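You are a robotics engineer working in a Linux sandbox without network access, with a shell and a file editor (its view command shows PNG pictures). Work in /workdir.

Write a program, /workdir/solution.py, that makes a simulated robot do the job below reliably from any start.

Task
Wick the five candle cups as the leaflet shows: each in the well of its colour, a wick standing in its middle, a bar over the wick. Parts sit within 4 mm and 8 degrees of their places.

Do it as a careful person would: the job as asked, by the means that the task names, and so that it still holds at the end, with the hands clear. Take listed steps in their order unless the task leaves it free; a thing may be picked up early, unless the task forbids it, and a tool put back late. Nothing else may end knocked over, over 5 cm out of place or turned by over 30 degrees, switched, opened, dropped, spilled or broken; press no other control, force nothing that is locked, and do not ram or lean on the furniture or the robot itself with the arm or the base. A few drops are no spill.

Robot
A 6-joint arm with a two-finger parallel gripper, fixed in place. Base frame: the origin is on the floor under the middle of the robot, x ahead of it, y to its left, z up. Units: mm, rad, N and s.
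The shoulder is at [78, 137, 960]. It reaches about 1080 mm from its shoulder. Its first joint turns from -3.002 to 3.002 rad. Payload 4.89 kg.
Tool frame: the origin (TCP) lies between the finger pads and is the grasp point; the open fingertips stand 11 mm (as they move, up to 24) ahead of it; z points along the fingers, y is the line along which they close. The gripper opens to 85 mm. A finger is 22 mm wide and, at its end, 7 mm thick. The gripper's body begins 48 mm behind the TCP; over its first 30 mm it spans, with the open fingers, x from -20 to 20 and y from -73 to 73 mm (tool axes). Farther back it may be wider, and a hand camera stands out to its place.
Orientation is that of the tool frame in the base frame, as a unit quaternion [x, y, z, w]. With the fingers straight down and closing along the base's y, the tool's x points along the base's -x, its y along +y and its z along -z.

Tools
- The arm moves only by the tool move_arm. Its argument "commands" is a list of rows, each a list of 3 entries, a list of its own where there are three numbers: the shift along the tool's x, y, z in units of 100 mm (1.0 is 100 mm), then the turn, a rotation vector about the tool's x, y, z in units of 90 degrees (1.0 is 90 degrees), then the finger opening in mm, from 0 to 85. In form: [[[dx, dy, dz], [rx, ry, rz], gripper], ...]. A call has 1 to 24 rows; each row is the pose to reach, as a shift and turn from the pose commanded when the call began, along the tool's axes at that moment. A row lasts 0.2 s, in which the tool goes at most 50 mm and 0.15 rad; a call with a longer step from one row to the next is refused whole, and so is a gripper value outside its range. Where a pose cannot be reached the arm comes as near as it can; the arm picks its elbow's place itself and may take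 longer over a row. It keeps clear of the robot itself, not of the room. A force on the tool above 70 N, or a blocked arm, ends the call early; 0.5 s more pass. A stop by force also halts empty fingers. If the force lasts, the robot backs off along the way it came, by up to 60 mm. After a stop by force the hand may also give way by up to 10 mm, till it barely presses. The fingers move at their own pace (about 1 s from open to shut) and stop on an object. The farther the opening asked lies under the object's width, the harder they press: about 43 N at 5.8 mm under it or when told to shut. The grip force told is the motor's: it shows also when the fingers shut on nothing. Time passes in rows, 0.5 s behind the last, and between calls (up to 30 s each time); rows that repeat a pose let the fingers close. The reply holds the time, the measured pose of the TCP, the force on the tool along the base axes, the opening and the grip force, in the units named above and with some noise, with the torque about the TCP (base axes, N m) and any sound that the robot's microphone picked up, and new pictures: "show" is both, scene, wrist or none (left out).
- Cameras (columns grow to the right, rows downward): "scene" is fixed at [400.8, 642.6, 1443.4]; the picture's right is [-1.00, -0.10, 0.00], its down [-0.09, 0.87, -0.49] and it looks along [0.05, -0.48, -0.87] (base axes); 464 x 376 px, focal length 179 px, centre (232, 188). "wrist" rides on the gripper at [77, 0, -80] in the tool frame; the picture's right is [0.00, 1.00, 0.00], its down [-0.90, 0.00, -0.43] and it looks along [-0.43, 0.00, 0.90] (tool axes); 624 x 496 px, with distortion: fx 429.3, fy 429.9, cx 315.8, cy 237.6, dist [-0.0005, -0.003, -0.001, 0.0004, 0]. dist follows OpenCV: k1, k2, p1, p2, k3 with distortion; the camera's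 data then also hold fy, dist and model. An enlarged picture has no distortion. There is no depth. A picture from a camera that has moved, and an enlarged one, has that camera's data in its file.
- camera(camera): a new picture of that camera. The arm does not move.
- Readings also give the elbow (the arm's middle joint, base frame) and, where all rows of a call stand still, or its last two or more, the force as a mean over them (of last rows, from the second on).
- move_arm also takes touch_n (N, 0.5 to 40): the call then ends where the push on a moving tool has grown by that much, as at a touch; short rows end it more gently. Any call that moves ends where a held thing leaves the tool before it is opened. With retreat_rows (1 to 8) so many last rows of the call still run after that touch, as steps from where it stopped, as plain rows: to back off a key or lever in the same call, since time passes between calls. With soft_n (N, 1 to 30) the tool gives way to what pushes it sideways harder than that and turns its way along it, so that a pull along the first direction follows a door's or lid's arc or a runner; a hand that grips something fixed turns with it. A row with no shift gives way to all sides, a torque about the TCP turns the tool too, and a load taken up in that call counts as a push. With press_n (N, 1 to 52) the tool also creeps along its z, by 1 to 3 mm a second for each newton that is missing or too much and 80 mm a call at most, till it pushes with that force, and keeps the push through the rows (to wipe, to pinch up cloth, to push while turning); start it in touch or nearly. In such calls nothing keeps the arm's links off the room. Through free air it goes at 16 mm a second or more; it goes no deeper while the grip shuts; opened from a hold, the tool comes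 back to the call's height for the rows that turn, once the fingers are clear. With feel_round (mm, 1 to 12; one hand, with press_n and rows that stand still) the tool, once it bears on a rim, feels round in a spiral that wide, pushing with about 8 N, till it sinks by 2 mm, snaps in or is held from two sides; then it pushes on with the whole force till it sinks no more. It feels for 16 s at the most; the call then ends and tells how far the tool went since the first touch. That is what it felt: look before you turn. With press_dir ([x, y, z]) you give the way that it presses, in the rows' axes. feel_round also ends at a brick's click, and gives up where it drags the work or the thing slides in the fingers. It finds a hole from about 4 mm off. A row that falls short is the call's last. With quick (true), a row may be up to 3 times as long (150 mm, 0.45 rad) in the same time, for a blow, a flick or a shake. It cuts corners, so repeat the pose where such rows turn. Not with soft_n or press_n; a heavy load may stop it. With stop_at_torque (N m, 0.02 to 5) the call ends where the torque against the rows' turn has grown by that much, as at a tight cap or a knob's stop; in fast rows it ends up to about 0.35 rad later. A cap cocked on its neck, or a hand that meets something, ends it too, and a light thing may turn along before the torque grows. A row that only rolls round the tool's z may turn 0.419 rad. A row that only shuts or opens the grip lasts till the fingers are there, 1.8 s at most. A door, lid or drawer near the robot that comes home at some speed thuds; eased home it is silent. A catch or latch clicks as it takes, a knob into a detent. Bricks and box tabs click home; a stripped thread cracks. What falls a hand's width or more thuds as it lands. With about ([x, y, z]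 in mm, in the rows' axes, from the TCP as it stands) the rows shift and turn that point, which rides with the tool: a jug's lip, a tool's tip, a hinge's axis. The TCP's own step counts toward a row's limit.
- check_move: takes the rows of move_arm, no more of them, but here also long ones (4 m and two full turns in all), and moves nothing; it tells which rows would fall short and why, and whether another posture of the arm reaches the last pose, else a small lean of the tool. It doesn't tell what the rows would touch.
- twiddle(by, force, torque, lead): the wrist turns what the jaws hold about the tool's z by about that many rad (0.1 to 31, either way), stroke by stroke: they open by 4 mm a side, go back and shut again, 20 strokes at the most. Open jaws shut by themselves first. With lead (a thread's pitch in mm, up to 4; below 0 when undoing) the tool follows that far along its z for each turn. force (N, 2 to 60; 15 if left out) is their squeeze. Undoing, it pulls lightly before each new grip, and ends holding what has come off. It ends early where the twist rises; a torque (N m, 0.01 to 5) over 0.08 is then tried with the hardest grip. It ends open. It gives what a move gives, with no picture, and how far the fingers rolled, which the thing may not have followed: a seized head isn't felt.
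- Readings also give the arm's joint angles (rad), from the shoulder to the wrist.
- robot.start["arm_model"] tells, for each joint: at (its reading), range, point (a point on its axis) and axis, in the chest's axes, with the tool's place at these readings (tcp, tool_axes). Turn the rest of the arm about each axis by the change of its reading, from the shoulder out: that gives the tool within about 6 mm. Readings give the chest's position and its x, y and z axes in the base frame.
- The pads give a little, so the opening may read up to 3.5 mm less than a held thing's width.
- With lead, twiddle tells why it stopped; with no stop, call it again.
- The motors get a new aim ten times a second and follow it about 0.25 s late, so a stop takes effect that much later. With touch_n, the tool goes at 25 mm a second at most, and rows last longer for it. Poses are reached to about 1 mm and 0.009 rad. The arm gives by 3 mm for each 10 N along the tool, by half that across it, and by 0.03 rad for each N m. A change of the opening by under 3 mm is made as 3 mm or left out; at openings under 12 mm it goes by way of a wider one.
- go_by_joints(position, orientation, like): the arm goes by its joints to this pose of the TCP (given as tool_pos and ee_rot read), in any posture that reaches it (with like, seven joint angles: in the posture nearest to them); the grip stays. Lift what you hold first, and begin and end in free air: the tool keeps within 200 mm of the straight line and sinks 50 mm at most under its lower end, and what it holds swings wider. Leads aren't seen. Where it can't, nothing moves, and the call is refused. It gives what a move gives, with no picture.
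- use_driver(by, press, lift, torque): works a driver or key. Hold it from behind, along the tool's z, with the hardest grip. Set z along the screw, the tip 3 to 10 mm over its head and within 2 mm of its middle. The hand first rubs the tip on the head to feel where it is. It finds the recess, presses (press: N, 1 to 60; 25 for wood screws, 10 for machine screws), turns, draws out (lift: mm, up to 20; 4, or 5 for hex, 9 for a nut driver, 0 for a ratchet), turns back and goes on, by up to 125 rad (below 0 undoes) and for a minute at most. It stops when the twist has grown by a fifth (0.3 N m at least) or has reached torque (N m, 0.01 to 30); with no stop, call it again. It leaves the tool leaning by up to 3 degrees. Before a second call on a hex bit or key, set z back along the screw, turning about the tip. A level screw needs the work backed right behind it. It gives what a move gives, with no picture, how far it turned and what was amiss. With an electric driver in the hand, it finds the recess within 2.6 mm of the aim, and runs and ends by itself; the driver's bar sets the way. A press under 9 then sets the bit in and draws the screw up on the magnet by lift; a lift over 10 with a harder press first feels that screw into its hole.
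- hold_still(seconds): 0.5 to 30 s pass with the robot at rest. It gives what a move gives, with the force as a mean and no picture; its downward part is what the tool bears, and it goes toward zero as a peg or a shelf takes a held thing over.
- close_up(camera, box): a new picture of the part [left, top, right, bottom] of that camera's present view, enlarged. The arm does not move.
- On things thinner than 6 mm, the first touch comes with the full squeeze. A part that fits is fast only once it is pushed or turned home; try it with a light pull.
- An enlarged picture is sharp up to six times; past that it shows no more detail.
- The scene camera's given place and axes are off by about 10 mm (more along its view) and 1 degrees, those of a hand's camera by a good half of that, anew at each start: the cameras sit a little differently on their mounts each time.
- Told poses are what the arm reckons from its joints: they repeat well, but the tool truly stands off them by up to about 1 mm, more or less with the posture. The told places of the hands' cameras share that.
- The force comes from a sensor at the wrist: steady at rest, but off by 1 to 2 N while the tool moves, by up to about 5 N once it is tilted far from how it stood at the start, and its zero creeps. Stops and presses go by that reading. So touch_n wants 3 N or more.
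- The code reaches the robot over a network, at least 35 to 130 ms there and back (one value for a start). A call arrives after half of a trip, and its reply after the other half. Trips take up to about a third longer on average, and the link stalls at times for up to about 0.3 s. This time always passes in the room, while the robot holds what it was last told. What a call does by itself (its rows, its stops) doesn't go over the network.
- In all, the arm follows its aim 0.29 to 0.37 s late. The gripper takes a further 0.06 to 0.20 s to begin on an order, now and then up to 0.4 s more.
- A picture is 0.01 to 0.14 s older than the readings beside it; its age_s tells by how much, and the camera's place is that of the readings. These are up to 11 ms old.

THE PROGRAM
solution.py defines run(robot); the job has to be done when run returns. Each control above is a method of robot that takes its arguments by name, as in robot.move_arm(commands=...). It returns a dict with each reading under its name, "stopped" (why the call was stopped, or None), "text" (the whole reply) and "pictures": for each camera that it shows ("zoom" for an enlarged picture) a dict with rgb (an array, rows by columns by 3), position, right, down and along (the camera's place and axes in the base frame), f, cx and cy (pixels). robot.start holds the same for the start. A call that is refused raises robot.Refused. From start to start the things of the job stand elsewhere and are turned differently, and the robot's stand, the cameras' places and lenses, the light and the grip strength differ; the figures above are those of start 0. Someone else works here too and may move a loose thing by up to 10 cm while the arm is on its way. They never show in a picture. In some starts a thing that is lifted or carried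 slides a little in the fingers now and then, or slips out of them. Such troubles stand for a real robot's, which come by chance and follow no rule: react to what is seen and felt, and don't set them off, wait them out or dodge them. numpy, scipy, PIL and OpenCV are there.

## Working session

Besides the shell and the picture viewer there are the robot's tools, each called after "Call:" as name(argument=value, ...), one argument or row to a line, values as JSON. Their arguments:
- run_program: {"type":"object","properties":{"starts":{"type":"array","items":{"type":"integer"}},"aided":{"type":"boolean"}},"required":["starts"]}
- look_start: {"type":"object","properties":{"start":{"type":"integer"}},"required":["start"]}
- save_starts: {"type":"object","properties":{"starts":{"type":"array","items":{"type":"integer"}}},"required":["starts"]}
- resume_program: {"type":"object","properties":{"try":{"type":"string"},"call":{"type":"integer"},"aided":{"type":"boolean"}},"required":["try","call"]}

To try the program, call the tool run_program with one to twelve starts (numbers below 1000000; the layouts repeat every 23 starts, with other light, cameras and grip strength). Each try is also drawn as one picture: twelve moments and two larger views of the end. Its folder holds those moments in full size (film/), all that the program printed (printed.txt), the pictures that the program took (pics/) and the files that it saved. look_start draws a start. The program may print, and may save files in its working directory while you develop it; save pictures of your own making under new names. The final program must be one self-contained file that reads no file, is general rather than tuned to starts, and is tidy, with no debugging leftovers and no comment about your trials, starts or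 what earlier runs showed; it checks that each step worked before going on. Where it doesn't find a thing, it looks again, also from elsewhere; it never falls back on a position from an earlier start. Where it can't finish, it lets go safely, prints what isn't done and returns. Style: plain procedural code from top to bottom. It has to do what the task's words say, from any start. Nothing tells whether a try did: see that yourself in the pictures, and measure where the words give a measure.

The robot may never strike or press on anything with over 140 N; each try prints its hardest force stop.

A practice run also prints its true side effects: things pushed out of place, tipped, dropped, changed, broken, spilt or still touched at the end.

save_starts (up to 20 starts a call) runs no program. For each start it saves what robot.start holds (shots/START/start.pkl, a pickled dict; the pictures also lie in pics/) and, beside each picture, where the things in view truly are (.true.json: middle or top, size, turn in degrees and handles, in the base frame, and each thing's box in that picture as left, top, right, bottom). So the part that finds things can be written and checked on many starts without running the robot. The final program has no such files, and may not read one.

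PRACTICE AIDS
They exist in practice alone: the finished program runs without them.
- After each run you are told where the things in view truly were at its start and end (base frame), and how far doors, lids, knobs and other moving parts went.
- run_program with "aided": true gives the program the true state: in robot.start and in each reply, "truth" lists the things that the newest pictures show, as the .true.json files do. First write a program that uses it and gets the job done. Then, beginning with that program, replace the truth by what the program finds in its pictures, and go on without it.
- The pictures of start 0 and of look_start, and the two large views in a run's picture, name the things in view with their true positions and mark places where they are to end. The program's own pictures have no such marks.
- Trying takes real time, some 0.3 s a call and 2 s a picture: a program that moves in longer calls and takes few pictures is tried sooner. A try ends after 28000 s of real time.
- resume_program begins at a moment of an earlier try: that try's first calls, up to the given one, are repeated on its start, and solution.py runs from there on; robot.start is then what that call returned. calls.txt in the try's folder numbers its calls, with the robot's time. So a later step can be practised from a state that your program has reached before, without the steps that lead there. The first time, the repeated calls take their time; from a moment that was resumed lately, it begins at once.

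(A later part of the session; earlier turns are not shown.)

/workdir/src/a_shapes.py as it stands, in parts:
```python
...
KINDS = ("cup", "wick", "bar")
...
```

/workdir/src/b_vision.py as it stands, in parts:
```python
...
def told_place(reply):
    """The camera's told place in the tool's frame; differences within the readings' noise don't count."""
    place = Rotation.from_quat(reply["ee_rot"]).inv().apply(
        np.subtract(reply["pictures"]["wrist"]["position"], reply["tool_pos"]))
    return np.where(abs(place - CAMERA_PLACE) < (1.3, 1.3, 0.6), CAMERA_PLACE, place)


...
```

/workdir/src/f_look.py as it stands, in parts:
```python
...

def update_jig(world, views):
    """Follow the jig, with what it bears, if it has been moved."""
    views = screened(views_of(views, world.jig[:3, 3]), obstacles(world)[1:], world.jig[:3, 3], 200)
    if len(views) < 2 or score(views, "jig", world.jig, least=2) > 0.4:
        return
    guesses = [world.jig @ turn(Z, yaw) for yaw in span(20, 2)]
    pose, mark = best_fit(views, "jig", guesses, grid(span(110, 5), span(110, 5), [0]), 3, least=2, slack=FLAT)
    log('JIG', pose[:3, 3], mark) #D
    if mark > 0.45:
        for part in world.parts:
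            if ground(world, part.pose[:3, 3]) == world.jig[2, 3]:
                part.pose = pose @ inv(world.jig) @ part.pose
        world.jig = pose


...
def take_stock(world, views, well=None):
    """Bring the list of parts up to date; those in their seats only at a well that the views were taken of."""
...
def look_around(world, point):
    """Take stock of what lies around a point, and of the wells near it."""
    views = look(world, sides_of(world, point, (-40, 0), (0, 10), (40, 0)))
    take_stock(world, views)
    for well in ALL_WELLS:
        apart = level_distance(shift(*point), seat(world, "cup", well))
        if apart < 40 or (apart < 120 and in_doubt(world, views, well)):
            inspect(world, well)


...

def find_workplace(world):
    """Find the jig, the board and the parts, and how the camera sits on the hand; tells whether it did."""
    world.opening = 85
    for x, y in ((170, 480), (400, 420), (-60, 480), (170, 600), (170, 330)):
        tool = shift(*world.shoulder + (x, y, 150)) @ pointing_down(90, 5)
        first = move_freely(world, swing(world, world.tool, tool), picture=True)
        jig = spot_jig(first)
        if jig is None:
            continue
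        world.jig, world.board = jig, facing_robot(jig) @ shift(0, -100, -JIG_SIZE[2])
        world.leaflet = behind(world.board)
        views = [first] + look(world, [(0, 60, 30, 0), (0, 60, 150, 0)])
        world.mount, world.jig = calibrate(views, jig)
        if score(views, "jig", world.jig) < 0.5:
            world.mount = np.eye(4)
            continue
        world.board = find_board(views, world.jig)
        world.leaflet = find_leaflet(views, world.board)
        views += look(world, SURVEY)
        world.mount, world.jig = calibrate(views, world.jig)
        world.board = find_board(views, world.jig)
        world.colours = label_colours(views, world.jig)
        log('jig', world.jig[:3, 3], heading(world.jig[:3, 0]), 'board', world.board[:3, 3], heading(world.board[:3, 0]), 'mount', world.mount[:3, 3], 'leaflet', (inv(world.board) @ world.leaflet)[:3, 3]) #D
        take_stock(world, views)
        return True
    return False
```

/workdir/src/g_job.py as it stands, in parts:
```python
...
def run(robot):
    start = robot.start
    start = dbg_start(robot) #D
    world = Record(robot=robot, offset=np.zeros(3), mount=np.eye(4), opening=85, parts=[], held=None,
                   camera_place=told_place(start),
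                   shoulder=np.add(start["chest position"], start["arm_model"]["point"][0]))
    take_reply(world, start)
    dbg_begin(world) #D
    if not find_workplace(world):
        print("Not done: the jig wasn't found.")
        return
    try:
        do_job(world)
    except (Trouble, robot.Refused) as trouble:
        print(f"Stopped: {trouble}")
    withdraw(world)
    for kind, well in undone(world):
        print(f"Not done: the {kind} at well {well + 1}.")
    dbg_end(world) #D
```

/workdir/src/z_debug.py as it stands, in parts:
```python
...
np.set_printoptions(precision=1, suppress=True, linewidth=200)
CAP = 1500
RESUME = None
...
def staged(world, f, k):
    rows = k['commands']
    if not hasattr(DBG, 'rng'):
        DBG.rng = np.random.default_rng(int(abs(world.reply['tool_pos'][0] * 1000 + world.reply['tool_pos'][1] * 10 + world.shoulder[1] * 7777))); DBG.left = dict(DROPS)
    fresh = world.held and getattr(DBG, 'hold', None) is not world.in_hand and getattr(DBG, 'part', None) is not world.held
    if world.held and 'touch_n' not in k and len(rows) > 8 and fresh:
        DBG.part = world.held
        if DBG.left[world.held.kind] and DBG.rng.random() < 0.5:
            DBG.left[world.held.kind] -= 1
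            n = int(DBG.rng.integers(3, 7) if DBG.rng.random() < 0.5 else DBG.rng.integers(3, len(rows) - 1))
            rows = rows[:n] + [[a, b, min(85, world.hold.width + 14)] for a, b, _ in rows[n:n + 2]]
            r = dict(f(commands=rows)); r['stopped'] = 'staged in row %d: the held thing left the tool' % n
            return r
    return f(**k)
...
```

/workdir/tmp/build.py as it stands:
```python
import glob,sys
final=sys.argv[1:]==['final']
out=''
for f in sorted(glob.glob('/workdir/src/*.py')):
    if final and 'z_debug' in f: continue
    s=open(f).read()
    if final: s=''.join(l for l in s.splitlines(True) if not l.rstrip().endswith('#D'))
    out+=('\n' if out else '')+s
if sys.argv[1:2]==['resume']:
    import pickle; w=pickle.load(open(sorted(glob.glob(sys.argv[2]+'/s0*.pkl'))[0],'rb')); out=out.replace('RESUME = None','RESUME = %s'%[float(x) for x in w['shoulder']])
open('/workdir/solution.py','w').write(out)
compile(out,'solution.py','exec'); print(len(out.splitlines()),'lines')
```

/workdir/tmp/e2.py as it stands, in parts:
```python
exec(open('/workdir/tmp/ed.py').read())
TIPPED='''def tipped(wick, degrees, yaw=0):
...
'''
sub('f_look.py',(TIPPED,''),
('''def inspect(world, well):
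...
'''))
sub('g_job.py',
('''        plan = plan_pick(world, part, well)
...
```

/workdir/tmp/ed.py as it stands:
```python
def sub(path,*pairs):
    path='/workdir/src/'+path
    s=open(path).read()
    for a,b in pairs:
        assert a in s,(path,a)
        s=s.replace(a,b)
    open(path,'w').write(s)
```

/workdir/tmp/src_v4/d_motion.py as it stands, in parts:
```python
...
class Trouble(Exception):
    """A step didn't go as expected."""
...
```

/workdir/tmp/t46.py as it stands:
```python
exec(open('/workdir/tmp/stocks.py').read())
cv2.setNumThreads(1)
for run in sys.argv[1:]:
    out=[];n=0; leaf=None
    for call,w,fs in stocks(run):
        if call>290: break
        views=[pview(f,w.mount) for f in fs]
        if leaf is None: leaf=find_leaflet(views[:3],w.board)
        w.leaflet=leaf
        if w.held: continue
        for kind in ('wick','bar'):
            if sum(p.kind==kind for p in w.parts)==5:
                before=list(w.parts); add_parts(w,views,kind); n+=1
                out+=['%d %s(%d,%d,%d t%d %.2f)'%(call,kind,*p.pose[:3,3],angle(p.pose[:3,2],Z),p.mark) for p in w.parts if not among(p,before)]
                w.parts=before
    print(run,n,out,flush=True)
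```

```bash
cd /workdir; python - <<'E'
exec(open('/workdir/tmp/ed.py').read())
sub('f_look.py',('''    update_jig(world, views)
    for kind in KINDS:
''','''    if len(views) < 2:
        return
    update_jig(world, views)
    for kind in KINDS:
'''),
('''    """Find the jig, the board and the parts, and how the camera sits on the hand; tells whether it did."""
    world.opening = 85
''','''    """Find the jig, the board, the leaflet and the parts, and how the camera sits on the hand."""
'''),
('''        take_stock(world, views)
        return True
    return False
''','''        take_stock(world, views)
        return
    raise Trouble("the jig isn't found")
'''))
sub('g_job.py',('''    world = Record(robot=robot, offset=np.zeros(3), mount=np.eye(4), opening=85, parts=[], held=None,
                   camera_place=told_place(start),
                   shoulder=np.add(start["chest position"], start["arm_model"]["point"][0]))
''','''    shoulder = np.add(start["chest position"], start["arm_model"]["point"][0])
    world = Record(robot=robot, shoulder=shoulder, camera_place=told_place(start), mount=np.eye(4),
                   offset=np.zeros(3), opening=85, parts=[], held=None)
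'''),('''    if not find_workplace(world):
        print("Not done: the jig wasn't found.")
        return
''','''    try:
        find_workplace(world)
    except (Trouble, robot.Refused) as trouble:
        print(f"Not done: all cups, wicks and bars; {trouble}")
        return
'''))
E
cat tmp/o46.txt; awk 'length>118 && !/#D$/ {print FILENAME":"FNR": "length}' src/[a-g]*.py; python -m pyflakes --version 2>&1 | head -1
```

```text
runs/019_start1 32 ['285 bar(220,788,762 t107 0.58)']
runs/019_start11 34 []
runs/019_start13 28 []
runs/019_start17 30 []
src/g_job.py:230: 119
python3.13: No module named pyflakes
```

```bash
cd /workdir; pkill -f t46.py; cat tmp/o46.txt; sed -i 's/DBG.rng.random() < 0.5 else DBG/DBG.rng.random() < 0.7 else DBG/; s/^CAP = 1500/CAP = 1250/' src/z_debug.py; python tmp/build.py resume runs/017_start88; rm -rf runs/013* runs/014* runs/016* runs/018*
```

```text
runs/019_start1 32 ['285 bar(220,788,762 t107 0.58)']
runs/019_start11 34 []
runs/019_start13 28 []
runs/019_start17 30 []
1839 lines
```

Call:
resume_program(
  try="017_start88",
  call=81,
)

```text
start 88: the program ran to its end; ended at 773 s after 199 calls; force stops 0; side effects: none; picture: runs/020_start88/film.png
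truly, at the start (base frame, mm): pouring jig middle [105.0, 684.0, 762.0], turned 0.0 degrees; candle cup middle [-204.0, 600.0, 776.0], turned 97.0 degrees; centring bar middle [355.0, 570.0, 763.0], turned 0.0 degrees; candle cup middle [145.0, 473.0, 776.0], turned 16.0 degrees; centring bar middle [455.0, 570.0, 763.0], turned 0.0 degrees; candle cup middle [-283.0, 514.0, 776.0], turned -131.0 degrees; centring bar middle [355.0, 620.0, 763.0], turned 0.0 degrees; candle cup middle [-18.0, 567.0, 776.0], turned -88.0 degrees; centring bar middle [483.0, 701.0, 761.0], turned -143.0 degrees; candle cup middle [54.0, 421.0, 773.0], turned 38.0 degrees; centring bar middle [397.0, 680.0, 755.0], turned -80.0 degrees
truly, at the end (base frame, mm): pouring jig middle [105.0, 684.0, 762.0], turned 0.0 degrees; candle cup middle [-39.0, 692.0, 790.0], turned 80.0 degrees; centring bar middle [33.0, 693.0, 820.0], turned 90.0 degrees; candle cup middle [34.0, 693.0, 790.0], turned 56.0 degrees; tabbed wick middle [104.0, 692.0, 809.0], turned -143.0 degrees; centring bar middle [104.0, 692.0, 820.0], turned 90.0 degrees; candle cup middle [105.0, 692.0, 790.0], turned -142.0 degrees; tabbed wick middle [176.0, 693.0, 809.0], turned 30.0 degrees; centring bar middle [-37.0, 692.0, 820.0], turned 90.0 degrees; candle cup middle [176.0, 692.0, 790.0], turned -68.0 degrees; tabbed wick middle [-38.0, 693.0, 809.0], turned 41.0 degrees; centring bar middle [248.0, 692.0, 820.0], turned -90.0 degrees; candle cup middle [248.0, 692.0, 790.0], turned -99.0 degrees; tabbed wick middle [34.0, 693.0, 809.0], turned 39.0 degrees; centring bar middle [176.0, 693.0, 820.0], turned 91.0 degrees; candle leaflet middle [105.0, 845.0, 873.0], turned 0.0 degrees
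Looking again: a cup lies the other way round
Looking again: a cup isn't where it was
Looking again: a cup lies the other way round
Looking again: stopped in row 4: the held thing left the tool; the commanded pose is now the measured one
end t=773 undone []
```

Call:
run_program(
  starts=[6,7,9,10,12,14,16,18,19,20],
  aided=true,
)

```text
start 6: the program ran to its end; ended at 702 s after 252 calls; force stops 0; side effects: none; picture: runs/021_start6/film.png
truly, at the start (base frame, mm): pouring jig middle [205.0, 684.0, 762.0], turned 0.0 degrees; candle cup middle [-107.0, 520.0, 776.0], turned 86.0 degrees; tabbed wick middle [335.0, 337.0, 780.0], turned -160.0 degrees; centring bar middle [455.0, 570.0, 763.0], turned 0.0 degrees; candle cup middle [109.0, 418.0, 773.0], turned 152.0 degrees; tabbed wick middle [445.0, 457.0, 789.0], turned 0.0 degrees; centring bar middle [555.0, 570.0, 763.0], turned 0.0 degrees; candle cup middle [245.0, 469.0, 776.0], turned 173.0 degrees; tabbed wick middle [505.0, 457.0, 789.0], turned 0.0 degrees; centring bar middle [455.0, 620.0, 763.0], turned 0.0 degrees; candle cup middle [-177.0, 522.0, 776.0], turned 1.0 degrees; tabbed wick middle [415.0, 512.0, 789.0], turned 0.0 degrees; centring bar middle [616.0, 663.0, 755.0], turned -59.0 degrees; candle cup middle [126.0, 550.0, 776.0], turned 120.0 degrees; tabbed wick middle [475.0, 512.0, 789.0], turned 0.0 degrees; centring bar middle [495.0, 689.0, 757.0], turned -53.0 degrees
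truly, at the end (base frame, mm): pouring jig middle [205.0, 684.0, 762.0], turned 0.0 degrees; candle cup middle [62.0, 691.0, 790.0], turned 66.0 degrees; tabbed wick middle [349.0, 693.0, 809.0], turned -131.0 degrees; centring bar middle [133.0, 693.0, 820.0], turned 90.0 degrees; candle cup middle [133.0, 692.0, 790.0], turned -163.0 degrees; tabbed wick middle [205.0, 692.0, 809.0], turned 29.0 degrees; centring bar middle [204.0, 691.0, 820.0], turned 90.0 degrees; candle cup middle [205.0, 692.0, 790.0], turned -138.0 degrees; tabbed wick middle [276.0, 693.0, 809.0], turned 30.0 degrees; centring bar middle [63.0, 692.0, 820.0], turned -89.0 degrees; candle cup middle [277.0, 692.0, 790.0], turned 1.0 degrees; tabbed wick middle [62.0, 692.0, 809.0], turned 36.0 degrees; centring bar middle [350.0, 692.0, 820.0], turned 90.0 degrees; candle cup middle [349.0, 692.0, 790.0], turned 68.0 degrees; tabbed wick middle [133.0, 693.0, 809.0], turned 30.0 degrees; centring bar middle [276.0, 692.0, 820.0], turned 90.0 degrees
Looking again: staged in row 5: the held thing left the tool
Looking again: staged in row 5: the held thing left the tool
Looking again: stopped in row 4: the held thing left the tool; the commanded pose is now the measured one
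Looking again: staged in row 6: the held thing left the tool
Looking again: staged in row 5: the held thing left the tool
Looking again: the fingers met something on their way to a bar
end t=702 undone []

start 7: the program ran to its end; ended at 753 s after 279 calls; force stops 0; side effects: none; picture: runs/021_start7/film.png
truly, at the start (base frame, mm): pouring jig middle [355.0, 684.0, 762.0], turned 0.0 degrees; candle cup middle [46.0, 613.0, 776.0], turned 3.0 degrees; tabbed wick middle [476.0, 378.0, 746.0], turned 23.0 degrees; centring bar middle [605.0, 570.0, 763.0], turned 0.0 degrees; candle cup middle [280.0, 480.0, 776.0], turned -27.0 degrees; centring bar middle [705.0, 570.0, 763.0], turned 0.0 degrees; candle cup middle [214.0, 582.0, 776.0], turned 95.0 degrees; candle cup middle [33.0, 463.0, 776.0], turned -60.0 degrees; centring bar middle [728.0, 717.0, 755.0], turned -170.0 degrees; candle cup middle [134.0, 444.0, 776.0], turned 98.0 degrees; centring bar middle [630.0, 623.0, 762.0], turned -10.0 degrees; blue t-shirt middle [-222.0, 360.0, 777.0], its own corners (two of the hem, then the upper outer ends) [[-180.0, 342.0, 748.0], [-246.0, 347.0, 747.0], [-313.0, 343.0, 747.0], [-167.0, 404.0, 747.0]], the middle of its top edge [-261.0, 371.0, 782.0], 20% lying open; candle leaflet middle [355.0, 845.0, 873.0], turned 0.0 degrees; candle board middle [355.0, 585.0, 750.0], turned 0.0 degrees
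truly, at the end (base frame, mm): pouring jig middle [355.0, 684.0, 762.0], turned 0.0 degrees; candle cup middle [211.0, 692.0, 790.0], turned -7.0 degrees; centring bar middle [426.0, 692.0, 820.0], turned -90.0 degrees; candle cup middle [283.0, 692.0, 790.0], turned 23.0 degrees; tabbed wick middle [283.0, 693.0, 809.0], turned 30.0 degrees; centring bar middle [284.0, 692.0, 820.0], turned 90.0 degrees; candle cup middle [355.0, 692.0, 790.0], turned 51.0 degrees; tabbed wick middle [355.0, 692.0, 809.0], turned 30.0 degrees; centring bar middle [499.0, 694.0, 820.0], turned -90.0 degrees; candle cup middle [427.0, 692.0, 790.0], turned -111.0 degrees; tabbed wick middle [427.0, 692.0, 809.0], turned 150.0 degrees; centring bar middle [356.0, 693.0, 820.0], turned -91.0 degrees; candle cup middle [499.0, 693.0, 790.0], turned 57.0 degrees; tabbed wick middle [212.0, 692.0, 809.0], turned 39.0 degrees; centring bar middle [212.0, 692.0, 820.0], turned 89.0 degrees; candle leaflet middle [355.0, 845.0, 873.0], turned 0.0 degrees
truly, parts that move: small shipping carton left bottom flap turns from 90 (shut) to 0 (open) degrees: 0 at the start, 0 to 0 on the way, 0 at the end
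Looking again: staged in row 5: the held thing left the tool
Looking again: a cup isn't where it was
Looking again: staged in row 4: the held thing left the tool
Looking again: staged in row 6: the held thing left the tool
Looking again: staged in row 6: the held thing left the tool
Looking again: staged in row 5: the held thing left the tool
Looking again: staged in row 3: the held thing left the tool
end t=753 undone []

start 9: the program crashed; ended at 1251 s after 386 calls; force stops 0; side effects: none; picture: runs/021_start9/film.png
truly, at the start (base frame, mm): pouring jig middle [205.0, 684.0, 762.0], turned 0.0 degrees; candle cup middle [-9.0, 568.0, 776.0], turned 88.0 degrees; tabbed wick middle [376.0, 374.0, 780.0], turned 42.0 degrees; centring bar middle [455.0, 570.0, 763.0], turned 0.0 degrees; candle cup middle [142.0, 485.0, 776.0], turned -156.0 degrees; tabbed wick middle [445.0, 457.0, 789.0], turned 0.0 degrees; centring bar middle [555.0, 570.0, 763.0], turned 0.0 degrees; candle cup middle [-102.0, 437.0, 776.0], turned 81.0 degrees; tabbed wick middle [531.0, 451.0, 789.0], turned -20.0 degrees; centring bar middle [455.0, 620.0, 763.0], turned 0.0 degrees; candle cup middle [-5.0, 471.0, 776.0], turned -145.0 degrees; tabbed wick middle [415.0, 512.0, 789.0], turned 0.0 degrees; centring bar middle [582.0, 711.0, 757.0], turned 116.0 degrees; candle cup middle [-147.0, 598.0, 776.0], turned -78.0 degrees; tabbed wick middle [475.0, 512.0, 789.0], turned 0.0 degrees; centring bar middle [465.0, 733.0, 755.0], turned -12.0 degrees
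truly, at the end (base frame, mm): pouring jig middle [205.0, 684.0, 762.0], turned 0.0 degrees; candle cup middle [61.0, 691.0, 790.0], turned 92.0 degrees; tabbed wick middle [376.0, 374.0, 780.0], turned 42.0 degrees; centring bar middle [455.0, 570.0, 763.0], turned 0.0 degrees; candle cup middle [138.0, 746.0, 796.0], turned 118.0 degrees; tabbed wick middle [445.0, 457.0, 789.0], turned 0.0 degrees; centring bar middle [555.0, 570.0, 763.0], turned 0.0 degrees; candle cup middle [206.0, 691.0, 790.0], turned 61.0 degrees; tabbed wick middle [531.0, 451.0, 789.0], turned -20.0 degrees; centring bar middle [455.0, 620.0, 763.0], turned 0.0 degrees; candle cup middle [277.0, 693.0, 790.0], turned -125.0 degrees; tabbed wick middle [440.0, 478.0, 755.0], turned 47.0 degrees; centring bar middle [582.0, 711.0, 757.0], turned 116.0 degrees; candle cup middle [349.0, 692.0, 790.0], turned -158.0 degrees; tabbed wick middle [502.0, 470.0, 755.0], turned 40.0 degrees; centring bar middle [465.0, 733.0, 755.0], turned -12.0 degrees
Looking again: staged in row 5: the held thing left the tool
Looking again: staged in row 10: the held thing left the tool
Looking again: staged in row 4: the held thing left the tool
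Looking again: staged in row 4: the held thing left the tool
Traceback (most recent call last):
  File "solution.py", line 1759, in run
    do_job(world)
    ~~~~~~^^^^^^^
  File "solution.py", line 1731, in do_job
    do_step(world, due[0])
    ~~~~~~~^^^^^^^^^^^^^^^
  File "solution.py", line 1711, in do_step
    carry_out(world, *chosen)
    ~~~~~~~~~^^^^^^^^^^^^^^^^
  File "solution.py", line 1684, in carry_out
    well = pick(world, part, well)
  File "solution.py", line 1510, in pick
    close_on(world, part, plan)
    ~~~~~~~~^^^^^^^^^^^^^^^^^^^
  File "solution.py", line 1487, in close_on
    missed = feel_down(world, [over, plan.tool], 4)
  File "solution.py", line 1005, in feel_down
    move(world, poses, step=20, touch_n=force)
    ~~~~^^^^^^^^^^^^^^^^^^^^^^^^^^^^^^^^^^^^^^
  File "solution.py", line 989, in move
    view = take_reply(world, world.robot.move_arm(commands=commands, **options, **show))
                             ~~~~~~~~~~~~~~~~~~~~^^^^^^^^^^^^^^^^^^^^^^^^^^^^^^^^^^^^^^
  File "solution.py", line 1805, in g
    if world.reply['t'] > CAP: log('CAP'); raise SystemError('cap')
                                           ^^^^^^^^^^^^^^^^^^^^^^^^
SystemError: cap

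start 10: the program ran to its end; ended at 826 s after 291 calls; force stops 0; side effects: none; picture: runs/021_start10/film.png
truly, at the start (base frame, mm): pouring jig middle [355.0, 734.0, 762.0], turned 0.0 degrees; candle cup middle [4.0, 622.0, 776.0], turned 171.0 degrees; tabbed wick middle [512.0, 494.0, 789.0], turned 57.0 degrees; centring bar middle [605.0, 620.0, 763.0], turned 0.0 degrees; candle cup middle [359.0, 567.0, 776.0], turned -60.0 degrees; tabbed wick middle [595.0, 507.0, 789.0], turned 0.0 degrees; centring bar middle [705.0, 620.0, 763.0], turned 0.0 degrees; candle cup middle [278.0, 557.0, 776.0], turned 75.0 degrees; tabbed wick middle [655.0, 507.0, 789.0], turned 0.0 degrees; centring bar middle [678.0, 793.0, 751.0], turned 114.0 degrees; candle cup middle [42.0, 516.0, 776.0], turned -154.0 degrees; tabbed wick middle [565.0, 562.0, 789.0], turned 0.0 degrees; centring bar middle [758.0, 753.0, 755.0], turned -147.0 degrees; candle cup middle [149.0, 496.0, 776.0], turned 72.0 degrees; tabbed wick middle [625.0, 562.0, 789.0], turned 0.0 degrees; centring bar middle [637.0, 696.0, 761.0], turned -28.0 degrees
truly, at the end (base frame, mm): pouring jig middle [355.0, 734.0, 762.0], turned 0.0 degrees; candle cup middle [212.0, 742.0, 790.0], turned 161.0 degrees; tabbed wick middle [282.0, 741.0, 809.0], turned 87.0 degrees; centring bar middle [211.0, 742.0, 820.0], turned 90.0 degrees; candle cup middle [283.0, 741.0, 790.0], turned -5.0 degrees; tabbed wick middle [426.0, 742.0, 809.0], turned 89.0 degrees; centring bar middle [426.0, 742.0, 820.0], turned 90.0 degrees; candle cup middle [355.0, 743.0, 790.0], turned 45.0 degrees; centring bar middle [355.0, 743.0, 820.0], turned 90.0 degrees; candle cup middle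 [426.0, 742.0, 790.0], turned 120.0 degrees; tabbed wick middle [212.0, 743.0, 809.0], turned 32.0 degrees; centring bar middle [282.0, 741.0, 820.0], turned -90.0 degrees; candle cup middle [498.0, 741.0, 790.0], turned 32.0 degrees; tabbed wick middle [355.0, 744.0, 809.0], turned 50.0 degrees; centring bar middle [499.0, 741.0, 820.0], turned 90.0 degrees; candle leaflet middle [355.0, 895.0, 873.0], turned 0.0 degrees
truly, parts that move: small shipping carton back bottom flap turns from 90 (shut) to 0 (open) degrees: 0 at the start, 0 to 0 on the way, 0 at the end; small shipping carton left bottom flap turns from 90 (shut) to 0 (open) degrees: 0 at the start, 0 to 0 on the way, 0 at the end
Looking again: staged in row 6: the held thing left the tool
Looking again: staged in row 12: the held thing left the tool
Looking again: staged in row 13: the held thing left the tool
Looking again: staged in row 5: the held thing left the tool
Looking again: staged in row 21: the held thing left the tool
Looking again: the arm falls short
Looking again: staged in row 5: the held thing left the tool
end t=826 undone []

start 12: the program crashed; ended at 1252 s after 385 calls; force stops 0; side effects: none; picture: runs/021_start12/film.png
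truly, at the start (base frame, mm): pouring jig middle [255.0, 684.0, 762.0], turned 0.0 degrees; candle cup middle [146.0, 492.0, 776.0], turned 50.0 degrees; tabbed wick middle [430.0, 375.0, 746.0], turned 172.0 degrees; centring bar middle [505.0, 570.0, 763.0], turned 0.0 degrees; candle cup middle [235.0, 521.0, 776.0], turned 17.0 degrees; tabbed wick middle [495.0, 457.0, 789.0], turned 0.0 degrees; centring bar middle [634.0, 566.0, 761.0], turned -142.0 degrees; candle cup middle [-85.0, 649.0, 776.0], turned -164.0 degrees; tabbed wick middle [555.0, 457.0, 789.0], turned 0.0 degrees; centring bar middle [505.0, 620.0, 763.0], turned 0.0 degrees; candle cup middle [-89.0, 500.0, 776.0], turned 126.0 degrees; tabbed wick middle [465.0, 512.0, 789.0], turned 0.0 degrees; centring bar middle [629.0, 697.0, 758.0], turned 174.0 degrees; candle cup middle [-14.0, 599.0, 776.0], turned 179.0 degrees; tabbed wick middle [540.0, 498.0, 789.0], turned 88.0 degrees; centring bar middle [573.0, 740.0, 751.0], turned -13.0 degrees
truly, at the end (base frame, mm): pouring jig middle [255.0, 684.0, 762.0], turned 0.0 degrees; candle cup middle [111.0, 692.0, 790.0], turned 60.0 degrees; tabbed wick middle [326.0, 693.0, 809.0], turned 24.0 degrees; centring bar middle [505.0, 570.0, 763.0], turned 0.0 degrees; candle cup middle [184.0, 692.0, 790.0], turned 63.0 degrees; tabbed wick middle [184.0, 693.0, 809.0], turned 40.0 degrees; centring bar middle [635.0, 566.0, 761.0], turned -142.0 degrees; candle cup middle [255.0, 692.0, 790.0], turned -154.0 degrees; tabbed wick middle [527.0, 444.0, 752.0], turned 13.0 degrees; centring bar middle [505.0, 620.0, 763.0], turned 0.0 degrees; candle cup middle [327.0, 692.0, 790.0], turned 56.0 degrees; tabbed wick middle [110.0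, 692.0, 809.0], turned 40.0 degrees; centring bar middle [629.0, 697.0, 758.0], turned 174.0 degrees; candle cup middle [399.0, 692.0, 790.0], turned 119.0 degrees; tabbed wick middle [255.0, 693.0, 809.0], turned 117.0 degrees; centring bar middle [573.0, 741.0, 751.0], turned -13.0 degrees
Looking again: staged in row 6: the held thing left the tool
Looking again: staged in row 3: the held thing left the tool
Looking again: staged in row 4: the held thing left the tool
Looking again: staged in row 4: the held thing left the tool
Looking again: no way to hold a wick
Looking again: no way to hold a wick
Looking again: no way to hold a wick
Looking again: no way to hold a wick
Looking again: no way to hold a wick
Looking again: no way to hold a wick
Looking again: no way to hold a wick
Traceback (most recent call last):
  File "solution.py", line 1759, in run
    do_job(world)
    ~~~~~~^^^^^^^
  File "solution.py", line 1731, in do_job
    do_step(world, due[0])
    ~~~~~~~^^^^^^^^^^^^^^^
  File "solution.py", line 1716, in do_step
    take_stock(world, look(world, places))
                      ~~~~^^^^^^^^^^^^^^^
  File "solution.py", line 1285, in look
    views.append(travel(world, aloft(world, tool)))
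                 ~~~~~~^^^^^^^^^^^^^^^^^^^^^^^^^^^
  File "solution.py", line 1060, in travel
    return move_freely(world, rise + path + sink, picture=True)
  File "solution.py", line 997, in move_freely
    view = move(world, poses + poses[-1:] * (2 if picture else 0), step, picture)
  File "solution.py", line 989, in move
    view = take_reply(world, world.robot.move_arm(commands=commands, **options, **show))
                             ~~~~~~~~~~~~~~~~~~~~^^^^^^^^^^^^^^^^^^^^^^^^^^^^^^^^^^^^^^
  File "solution.py", line 1805, in g
    if world.reply['t'] > CAP: log('CAP'); raise SystemError('cap')
                                           ^^^^^^^^^^^^^^^^^^^^^^^^
SystemError: cap

start 14: the program crashed; ended at 1251 s after 386 calls; force stops 0; side effects: none; picture: runs/021_start14/film.png
truly, at the start (base frame, mm): pouring jig middle [105.0, 684.0, 762.0], turned 0.0 degrees; candle cup middle [-262.0, 466.0, 776.0], turned 76.0 degrees; tabbed wick middle [182.0, 398.0, 780.0], turned -126.0 degrees; centring bar middle [285.0, 563.0, 755.0], turned 44.0 degrees; candle cup middle [-20.0, 466.0, 776.0], turned 157.0 degrees; tabbed wick middle [345.0, 457.0, 789.0], turned 0.0 degrees; centring bar middle [482.0, 593.0, 762.0], turned 3.0 degrees; candle cup middle [85.0, 537.0, 776.0], turned -177.0 degrees; tabbed wick middle [405.0, 457.0, 789.0], turned 0.0 degrees; centring bar middle [355.0, 620.0, 763.0], turned 0.0 degrees; candle cup middle [-176.0, 416.0, 772.0], turned 8.0 degrees; tabbed wick middle [315.0, 512.0, 789.0], turned 0.0 degrees; centring bar middle [461.0, 732.0, 752.0], turned -129.0 degrees; candle cup middle [107.0, 468.0, 776.0], turned -178.0 degrees; tabbed wick middle [375.0, 512.0, 789.0], turned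 0.0 degrees; centring bar middle [341.0, 700.0, 757.0], turned -162.0 degrees
truly, at the end (base frame, mm): pouring jig middle [105.0, 684.0, 762.0], turned 0.0 degrees; candle cup middle [-39.0, 691.0, 790.0], turned 64.0 degrees; centring bar middle [285.0, 563.0, 755.0], turned 44.0 degrees; candle cup middle [34.0, 692.0, 790.0], turned 180.0 degrees; centring bar middle [483.0, 593.0, 762.0], turned 3.0 degrees; candle cup middle [106.0, 692.0, 790.0], turned -144.0 degrees; centring bar middle [355.0, 620.0, 763.0], turned 0.0 degrees; candle cup middle [177.0, 691.0, 790.0], turned 6.0 degrees; tabbed wick middle [196.0, 514.0, 755.0], turned -32.0 degrees; centring bar middle [461.0, 732.0, 752.0], turned -129.0 degrees; candle cup middle [250.0, 692.0, 790.0], turned -148.0 degrees; centring bar middle [341.0, 700.0, 757.0], turned -162.0 degrees; candle board middle [105.0, 585.0, 750.0], turned 0.0 degrees
Looking again: staged in row 5: the held thing left the tool
Looking again: staged in row 6: the held thing left the tool
Looking again: stopped in row 6: the held thing left the tool; the commanded pose is now the measured one
Looking again: a cup isn't where it was
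Looking again: staged in row 6: the held thing left the tool
Looking again: staged in row 6: the held thing left the tool
Looking again: no way to hold a wick
Looking again: no way to hold a wick
Looking again: no way to hold a wick
Looking again: no way to hold a wick
Looking again: no way to hold a wick
Looking again: no way to hold a wick
Looking again: no way to hold a wick
Traceback (most recent call last):
  File "solution.py", line 1759, in run
    do_job(world)
    ~~~~~~^^^^^^^
  File "solution.py", line 1731, in do_job
    do_step(world, due[0])
    ~~~~~~~^^^^^^^^^^^^^^^
  File "solution.py", line 1716, in do_step
    take_stock(world, look(world, places))
                      ~~~~^^^^^^^^^^^^^^^
  File "solution.py", line 1285, in look
    views.append(travel(world, aloft(world, tool)))
                 ~~~~~~^^^^^^^^^^^^^^^^^^^^^^^^^^^
  File "solution.py", line 1060, in travel
    return move_freely(world, rise + path + sink, picture=True)
  File "solution.py", line 997, in move_freely
    view = move(world, poses + poses[-1:] * (2 if picture else 0), step, picture)
  File "solution.py", line 989, in move
    view = take_reply(world, world.robot.move_arm(commands=commands, **options, **show))
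                             ~~~~~~~~~~~~~~~~~~~~^^^^^^^^^^^^^^^^^^^^^^^^^^^^^^^^^^^^^^
  File "solution.py", line 1805, in g
    if world.reply['t'] > CAP: log('CAP'); raise SystemError('cap')
                                           ^^^^^^^^^^^^^^^^^^^^^^^^
SystemError: cap

start 16: the program crashed; ended at 1252 s after 349 calls; force stops 0; side effects: none; picture: runs/021_start16/film.png
truly, at the start (base frame, mm): pouring jig middle [255.0, 671.0, 762.0], turned -1.0 degrees; candle cup middle [-41.0, 601.0, 776.0], turned -139.0 degrees; tabbed wick middle [427.0, 361.0, 780.0], turned -37.0 degrees; centring bar middle [477.0, 567.0, 761.0], turned -148.0 degrees; candle cup middle [81.0, 559.0, 776.0], turned 52.0 degrees; tabbed wick middle [493.0, 442.0, 789.0], turned -1.0 degrees; centring bar middle [604.0, 554.0, 763.0], turned -1.0 degrees; candle cup middle [-117.0, 455.0, 776.0], turned 117.0 degrees; tabbed wick middle [580.0, 440.0, 789.0], turned -18.0 degrees; centring bar middle [506.0, 691.0, 755.0], turned -169.0 degrees; candle cup middle [175.0, 517.0, 776.0], turned 33.0 degrees; tabbed wick middle [464.0, 497.0, 789.0], turned -1.0 degrees; centring bar middle [593.0, 664.0, 763.0], turned 121.0 degrees; candle cup middle [305.0, 469.0, 776.0], turned -43.0 degrees; tabbed wick middle [524.0, 496.0, 789.0], turned -1.0 degrees; centring bar middle [505.0, 655.0, 763.0], turned -1.0 degrees
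truly, at the end (base frame, mm): pouring jig middle [255.0, 671.0, 762.0], turned -1.0 degrees; candle cup middle [111.0, 680.0, 790.0], turned -160.0 degrees; tabbed wick middle [326.0, 678.0, 809.0], turned -9.0 degrees; centring bar middle [183.0, 679.0, 820.0], turned -90.0 degrees; candle cup middle [183.0, 679.0, 790.0], turned 84.0 degrees; tabbed wick middle [183.0, 680.0, 809.0], turned 39.0 degrees; centring bar middle [256.0, 679.0, 820.0], turned 89.0 degrees; candle cup middle [256.0, 679.0, 790.0], turned 126.0 degrees; tabbed wick middle [256.0, 678.0, 809.0], turned 11.0 degrees; centring bar middle [559.0, 780.0, 746.0], turned -131.0 degrees; candle cup middle [327.0, 678.0, 790.0], turned -8.0 degrees; tabbed wick middle [400.0, 678.0, 809.0], turned 74.0 degrees; centring bar middle [326.0, 679.0, 820.0], turned -90.0 degrees; candle cup middle [400.0, 677.0, 790.0], turned -74.0 degrees; tabbed wick middle [111.0, 680.0, 809.0], turned 39.0 degrees; centring bar middle [111.0, 680.0, 820.0], turned 90.0 degrees
Looking again: staged in row 3: the held thing left the tool
Looking again: staged in row 4: the held thing left the tool
Looking again: staged in row 5: the held thing left the tool
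Looking again: staged in row 5: the held thing left the tool
Looking again: staged in row 3: the held thing left the tool
Looking again: staged in row 4: the held thing left the tool
Looking again: a bar isn't where it was
Looking again: no way to hold a bar
Looking again: no way to hold a bar
Looking again: no way to hold a bar
Looking again: no way to hold a bar
Looking again: no way to hold a bar
Looking again: no way to hold a bar
Looking again: no way to hold a bar
Traceback (most recent call last):
  File "solution.py", line 1759, in run
    do_job(world)
    ~~~~~~^^^^^^^
  File "solution.py", line 1731, in do_job
    do_step(world, due[0])
    ~~~~~~~^^^^^^^^^^^^^^^
  File "solution.py", line 1716, in do_step
    take_stock(world, look(world, places))
                      ~~~~^^^^^^^^^^^^^^^
  File "solution.py", line 1285, in look
    views.append(travel(world, aloft(world, tool)))
                 ~~~~~~^^^^^^^^^^^^^^^^^^^^^^^^^^^
  File "solution.py", line 1060, in travel
    return move_freely(world, rise + path + sink, picture=True)
  File "solution.py", line 997, in move_freely
    view = move(world, poses + poses[-1:] * (2 if picture else 0), step, picture)
  File "solution.py", line 989, in move
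    view = take_reply(world, world.robot.move_arm(commands=commands, **options, **show))
                             ~~~~~~~~~~~~~~~~~~~~^^^^^^^^^^^^^^^^^^^^^^^^^^^^^^^^^^^^^^
  File "solution.py", line 1805, in g
    if world.reply['t'] > CAP: log('CAP'); raise SystemError('cap')
                                           ^^^^^^^^^^^^^^^^^^^^^^^^
SystemError: cap

start 18: the program crashed; ended at 1251 s after 432 calls; force stops 0; side effects: none; picture: runs/021_start18/film.png
truly, at the start (base frame, mm): pouring jig middle [255.0, 684.0, 762.0], turned 0.0 degrees; candle cup middle [17.0, 580.0, 776.0], turned 94.0 degrees; tabbed wick middle [419.0, 462.0, 789.0], turned 60.0 degrees; centring bar middle [505.0, 570.0, 763.0], turned 0.0 degrees; candle cup middle [114.0, 536.0, 776.0], turned -111.0 degrees; tabbed wick middle [495.0, 457.0, 789.0], turned 0.0 degrees; centring bar middle [631.0, 596.0, 762.0], turned 38.0 degrees; candle cup middle [240.0, 515.0, 776.0], turned -115.0 degrees; tabbed wick middle [555.0, 457.0, 789.0], turned 0.0 degrees; centring bar middle [527.0, 726.0, 753.0], turned 144.0 degrees; candle cup middle [-39.0, 422.0, 774.0], turned 19.0 degrees; tabbed wick middle [465.0, 512.0, 789.0], turned 0.0 degrees; centring bar middle [597.0, 723.0, 753.0], turned -125.0 degrees; candle cup middle [-114.0, 523.0, 776.0], turned -129.0 degrees; tabbed wick middle [525.0, 512.0, 789.0], turned 0.0 degrees; centring bar middle [505.0, 670.0, 763.0], turned 0.0 degrees
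truly, at the end (base frame, mm): pouring jig middle [255.0, 684.0, 762.0], turned 0.0 degrees; candle cup middle [111.0, 691.0, 790.0], turned -10.0 degrees; centring bar middle [184.0, 692.0, 820.0], turned 90.0 degrees; candle cup middle [183.0, 692.0, 790.0], turned -81.0 degrees; tabbed wick middle [327.0, 692.0, 809.0], turned 30.0 degrees; centring bar middle [257.0, 693.0, 820.0], turned 90.0 degrees; candle cup middle [255.0, 691.0, 790.0], turned -75.0 degrees; tabbed wick middle [398.0, 693.0, 809.0], turned 20.0 degrees; centring bar middle [345.0, 500.0, 757.0], turned 89.0 degrees; candle cup middle [327.0, 692.0, 790.0], turned -45.0 degrees; tabbed wick middle [110.0, 692.0, 809.0], turned 40.0 degrees; centring bar middle [328.0, 692.0, 820.0], turned -90.0 degrees; candle cup middle [398.0, 692.0, 790.0], turned 160.0 degrees; tabbed wick middle [256.0, 692.0, 809.0], turned 20.0 degrees; centring bar middle [108.0, 692.0, 820.0], turned 85.0 degrees; candle leaflet middle [255.0, 845.0, 873.0], turned 0.0 degrees
Looking again: staged in row 5: the held thing left the tool
Looking again: staged in row 5: the held thing left the tool
Looking again: staged in row 4: the held thing left the tool
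Looking again: staged in row 3: the held thing left the tool
Looking again: staged in row 22: the held thing left the tool
Looking again: staged in row 4: the held thing left the tool
Looking again: the arm falls short
Looking again: the fingers met something on their way to a bar
Looking again: the arm falls short
Looking again: the arm falls short
Looking again: the arm falls short
Looking again: the arm falls short
Looking again: the arm falls short
Traceback (most recent call last):
  File "solution.py", line 1759, in run
    do_job(world)
    ~~~~~~^^^^^^^
  File "solution.py", line 1731, in do_job
    do_step(world, due[0])
    ~~~~~~~^^^^^^^^^^^^^^^
  File "solution.py", line 1719, in do_step
    inspect(world, well)
    ~~~~~~~^^^^^^^^^^^^^
  File "solution.py", line 1385, in inspect
    take_stock(world, close_views(world, well), well)
                      ~~~~~~~~~~~^^^^^^^^^^^^^
  File "solution.py", line 1380, in close_views
    return look(world, places, away=230, height=55)
  File "solution.py", line 1285, in look
    views.append(travel(world, aloft(world, tool)))
                 ~~~~~~^^^^^^^^^^^^^^^^^^^^^^^^^^^
  File "solution.py", line 1060, in travel
    return move_freely(world, rise + path + sink, picture=True)
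  File "solution.py", line 997, in move_freely
    view = move(world, poses + poses[-1:] * (2 if picture else 0), step, picture)
  File "solution.py", line 989, in move
    view = take_reply(world, world.robot.move_arm(commands=commands, **options, **show))
                             ~~~~~~~~~~~~~~~~~~~~^^^^^^^^^^^^^^^^^^^^^^^^^^^^^^^^^^^^^^
  File "solution.py", line 1805, in g
    if world.reply['t'] > CAP: log('CAP'); raise SystemError('cap')
                                           ^^^^^^^^^^^^^^^^^^^^^^^^
SystemError: cap

start 19: the program ran to its end; ended at 828 s after 280 calls; force stops 0; side effects: none; picture: runs/021_start19/film.png
truly, at the start (base frame, mm): pouring jig middle [105.0, 684.0, 762.0], turned 0.0 degrees; candle cup middle [-204.0, 600.0, 776.0], turned 97.0 degrees; tabbed wick middle [272.0, 384.0, 746.0], turned 178.0 degrees; centring bar middle [355.0, 570.0, 763.0], turned 0.0 degrees; candle cup middle [145.0, 473.0, 776.0], turned 16.0 degrees; tabbed wick middle [343.0, 466.0, 789.0], turned 173.0 degrees; centring bar middle [455.0, 570.0, 763.0], turned 0.0 degrees; candle cup middle [-283.0, 514.0, 776.0], turned -131.0 degrees; tabbed wick middle [405.0, 457.0, 789.0], turned 0.0 degrees; centring bar middle [355.0, 620.0, 763.0], turned 0.0 degrees; candle cup middle [-18.0, 567.0, 776.0], turned -88.0 degrees; tabbed wick middle [315.0, 512.0, 789.0], turned 0.0 degrees; centring bar middle [483.0, 701.0, 761.0], turned -143.0 degrees; candle cup middle [54.0, 421.0, 773.0], turned 38.0 degrees; centring bar middle [397.0, 680.0, 755.0], turned -80.0 degrees; candle board middle [105.0, 585.0, 750.0], turned 0.0 degrees
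truly, at the end (base frame, mm): pouring jig middle [105.0, 684.0, 762.0], turned 0.0 degrees; candle cup middle [-38.0, 691.0, 790.0], turned 87.0 degrees; centring bar middle [250.0, 692.0, 820.0], turned 90.0 degrees; candle cup middle [34.0, 692.0, 790.0], turned 56.0 degrees; tabbed wick middle [105.0, 693.0, 809.0], turned -140.0 degrees; centring bar middle [105.0, 692.0, 820.0], turned 90.0 degrees; candle cup middle [105.0, 692.0, 790.0], turned -144.0 degrees; tabbed wick middle [177.0, 694.0, 809.0], turned 30.0 degrees; centring bar middle [-38.0, 691.0, 820.0], turned 90.0 degrees; candle cup middle [177.0, 693.0, 790.0], turned -65.0 degrees; tabbed wick middle [-38.0, 692.0, 809.0], turned 40.0 degrees; centring bar middle [178.0, 694.0, 820.0], turned -90.0 degrees; candle cup middle [250.0, 691.0, 790.0], turned -11.0 degrees; tabbed wick middle [34.0, 692.0, 809.0], turned 39.0 degrees; centring bar middle [35.0, 693.0, 820.0], turned 90.0 degrees; candle leaflet middle [105.0, 845.0, 873.0], turned 0.0 degrees
Looking again: staged in row 3: the held thing left the tool
Looking again: staged in row 6: the held thing left the tool
Looking again: a wick isn't where it was
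Looking again: staged in row 11: the held thing left the tool
Looking again: staged in row 18: the held thing left the tool
Looking again: the place for the bar isn't as it was
Looking again: the place for the bar isn't as it was
end t=828 undone []

start 20: the program crashed; ended at 1251 s after 373 calls; force stops 0; side effects: none; picture: runs/021_start20/film.png
truly, at the start (base frame, mm): pouring jig middle [405.0, 684.0, 762.0], turned 0.0 degrees; candle cup middle [44.0, 420.0, 773.0], turned -130.0 degrees; tabbed wick middle [572.0, 378.0, 746.0], turned -4.0 degrees; centring bar middle [655.0, 570.0, 763.0], turned 0.0 degrees; candle cup middle [126.0, 523.0, 776.0], turned -173.0 degrees; tabbed wick middle [645.0, 457.0, 789.0], turned 0.0 degrees; centring bar middle [755.0, 570.0, 763.0], turned 0.0 degrees; candle cup middle [46.0, 639.0, 776.0], turned -100.0 degrees; tabbed wick middle [705.0, 457.0, 789.0], turned 0.0 degrees; centring bar middle [685.0, 607.0, 761.0], turned 17.0 degrees; candle cup middle [45.0, 544.0, 776.0], turned 121.0 degrees; tabbed wick middle [615.0, 512.0, 789.0], turned 0.0 degrees; centring bar middle [795.0, 683.0, 760.0], turned -14.0 degrees; candle cup middle [380.0, 514.0, 776.0], turned -59.0 degrees; tabbed wick middle [675.0, 512.0, 789.0], turned 0.0 degrees; centring bar middle [717.0, 690.0, 755.0], turned 91.0 degrees
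truly, at the end (base frame, mm): pouring jig middle [405.0, 684.0, 762.0], turned 0.0 degrees; candle cup middle [261.0, 692.0, 790.0], turned 10.0 degrees; centring bar middle [655.0, 570.0, 763.0], turned 0.0 degrees; candle cup middle [333.0, 692.0, 790.0], turned 137.0 degrees; tabbed wick middle [645.0, 457.0, 789.0], turned 0.0 degrees; candle cup middle [404.0, 691.0, 790.0], turned -160.0 degrees; tabbed wick middle [705.0, 457.0, 789.0], turned 0.0 degrees; centring bar middle [685.0, 607.0, 761.0], turned 17.0 degrees; candle cup middle [478.0, 692.0, 790.0], turned 64.0 degrees; tabbed wick middle [615.0, 512.0, 789.0], turned 0.0 degrees; centring bar middle [795.0, 683.0, 760.0], turned -14.0 degrees; candle cup middle [548.0, 692.0, 790.0], turned -79.0 degrees; tabbed wick middle [675.0, 512.0, 789.0], turned 0.0 degrees; centring bar middle [717.0, 690.0, 755.0], turned 91.0 degrees; candle leaflet middle [405.0, 845.0, 873.0], turned 0.0 degrees; candle board middle [405.0, 585.0, 750.0], turned 0.0 degrees
Looking again: staged in row 3: the held thing left the tool
Looking again: staged in row 3: the held thing left the tool
Looking again: a cup lies the other way round
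Looking again: a cup lies the other way round
Looking again: a cup lies the other way round
Looking again: a cup lies the other way round
Looking again: a cup lies the other way round
Looking again: a cup lies the other way round
Traceback (most recent call last):
  File "solution.py", line 1759, in run
    do_job(world)
    ~~~~~~^^^^^^^
  File "solution.py", line 1731, in do_job
    do_step(world, due[0])
    ~~~~~~~^^^^^^^^^^^^^^^
  File "solution.py", line 1716, in do_step
    take_stock(world, look(world, places))
                      ~~~~^^^^^^^^^^^^^^^
  File "solution.py", line 1285, in look
    views.append(travel(world, aloft(world, tool)))
                 ~~~~~~^^^^^^^^^^^^^^^^^^^^^^^^^^^
  File "solution.py", line 1060, in travel
    return move_freely(world, rise + path + sink, picture=True)
  File "solution.py", line 997, in move_freely
    view = move(world, poses + poses[-1:] * (2 if picture else 0), step, picture)
  File "solution.py", line 989, in move
    view = take_reply(world, world.robot.move_arm(commands=commands, **options, **show))
                             ~~~~~~~~~~~~~~~~~~~~^^^^^^^^^^^^^^^^^^^^^^^^^^^^^^^^^^^^^^
  File "solution.py", line 1805, in g
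    if world.reply['t'] > CAP: log('CAP'); raise SystemError('cap')
                                           ^^^^^^^^^^^^^^^^^^^^^^^^
SystemError: cap
```

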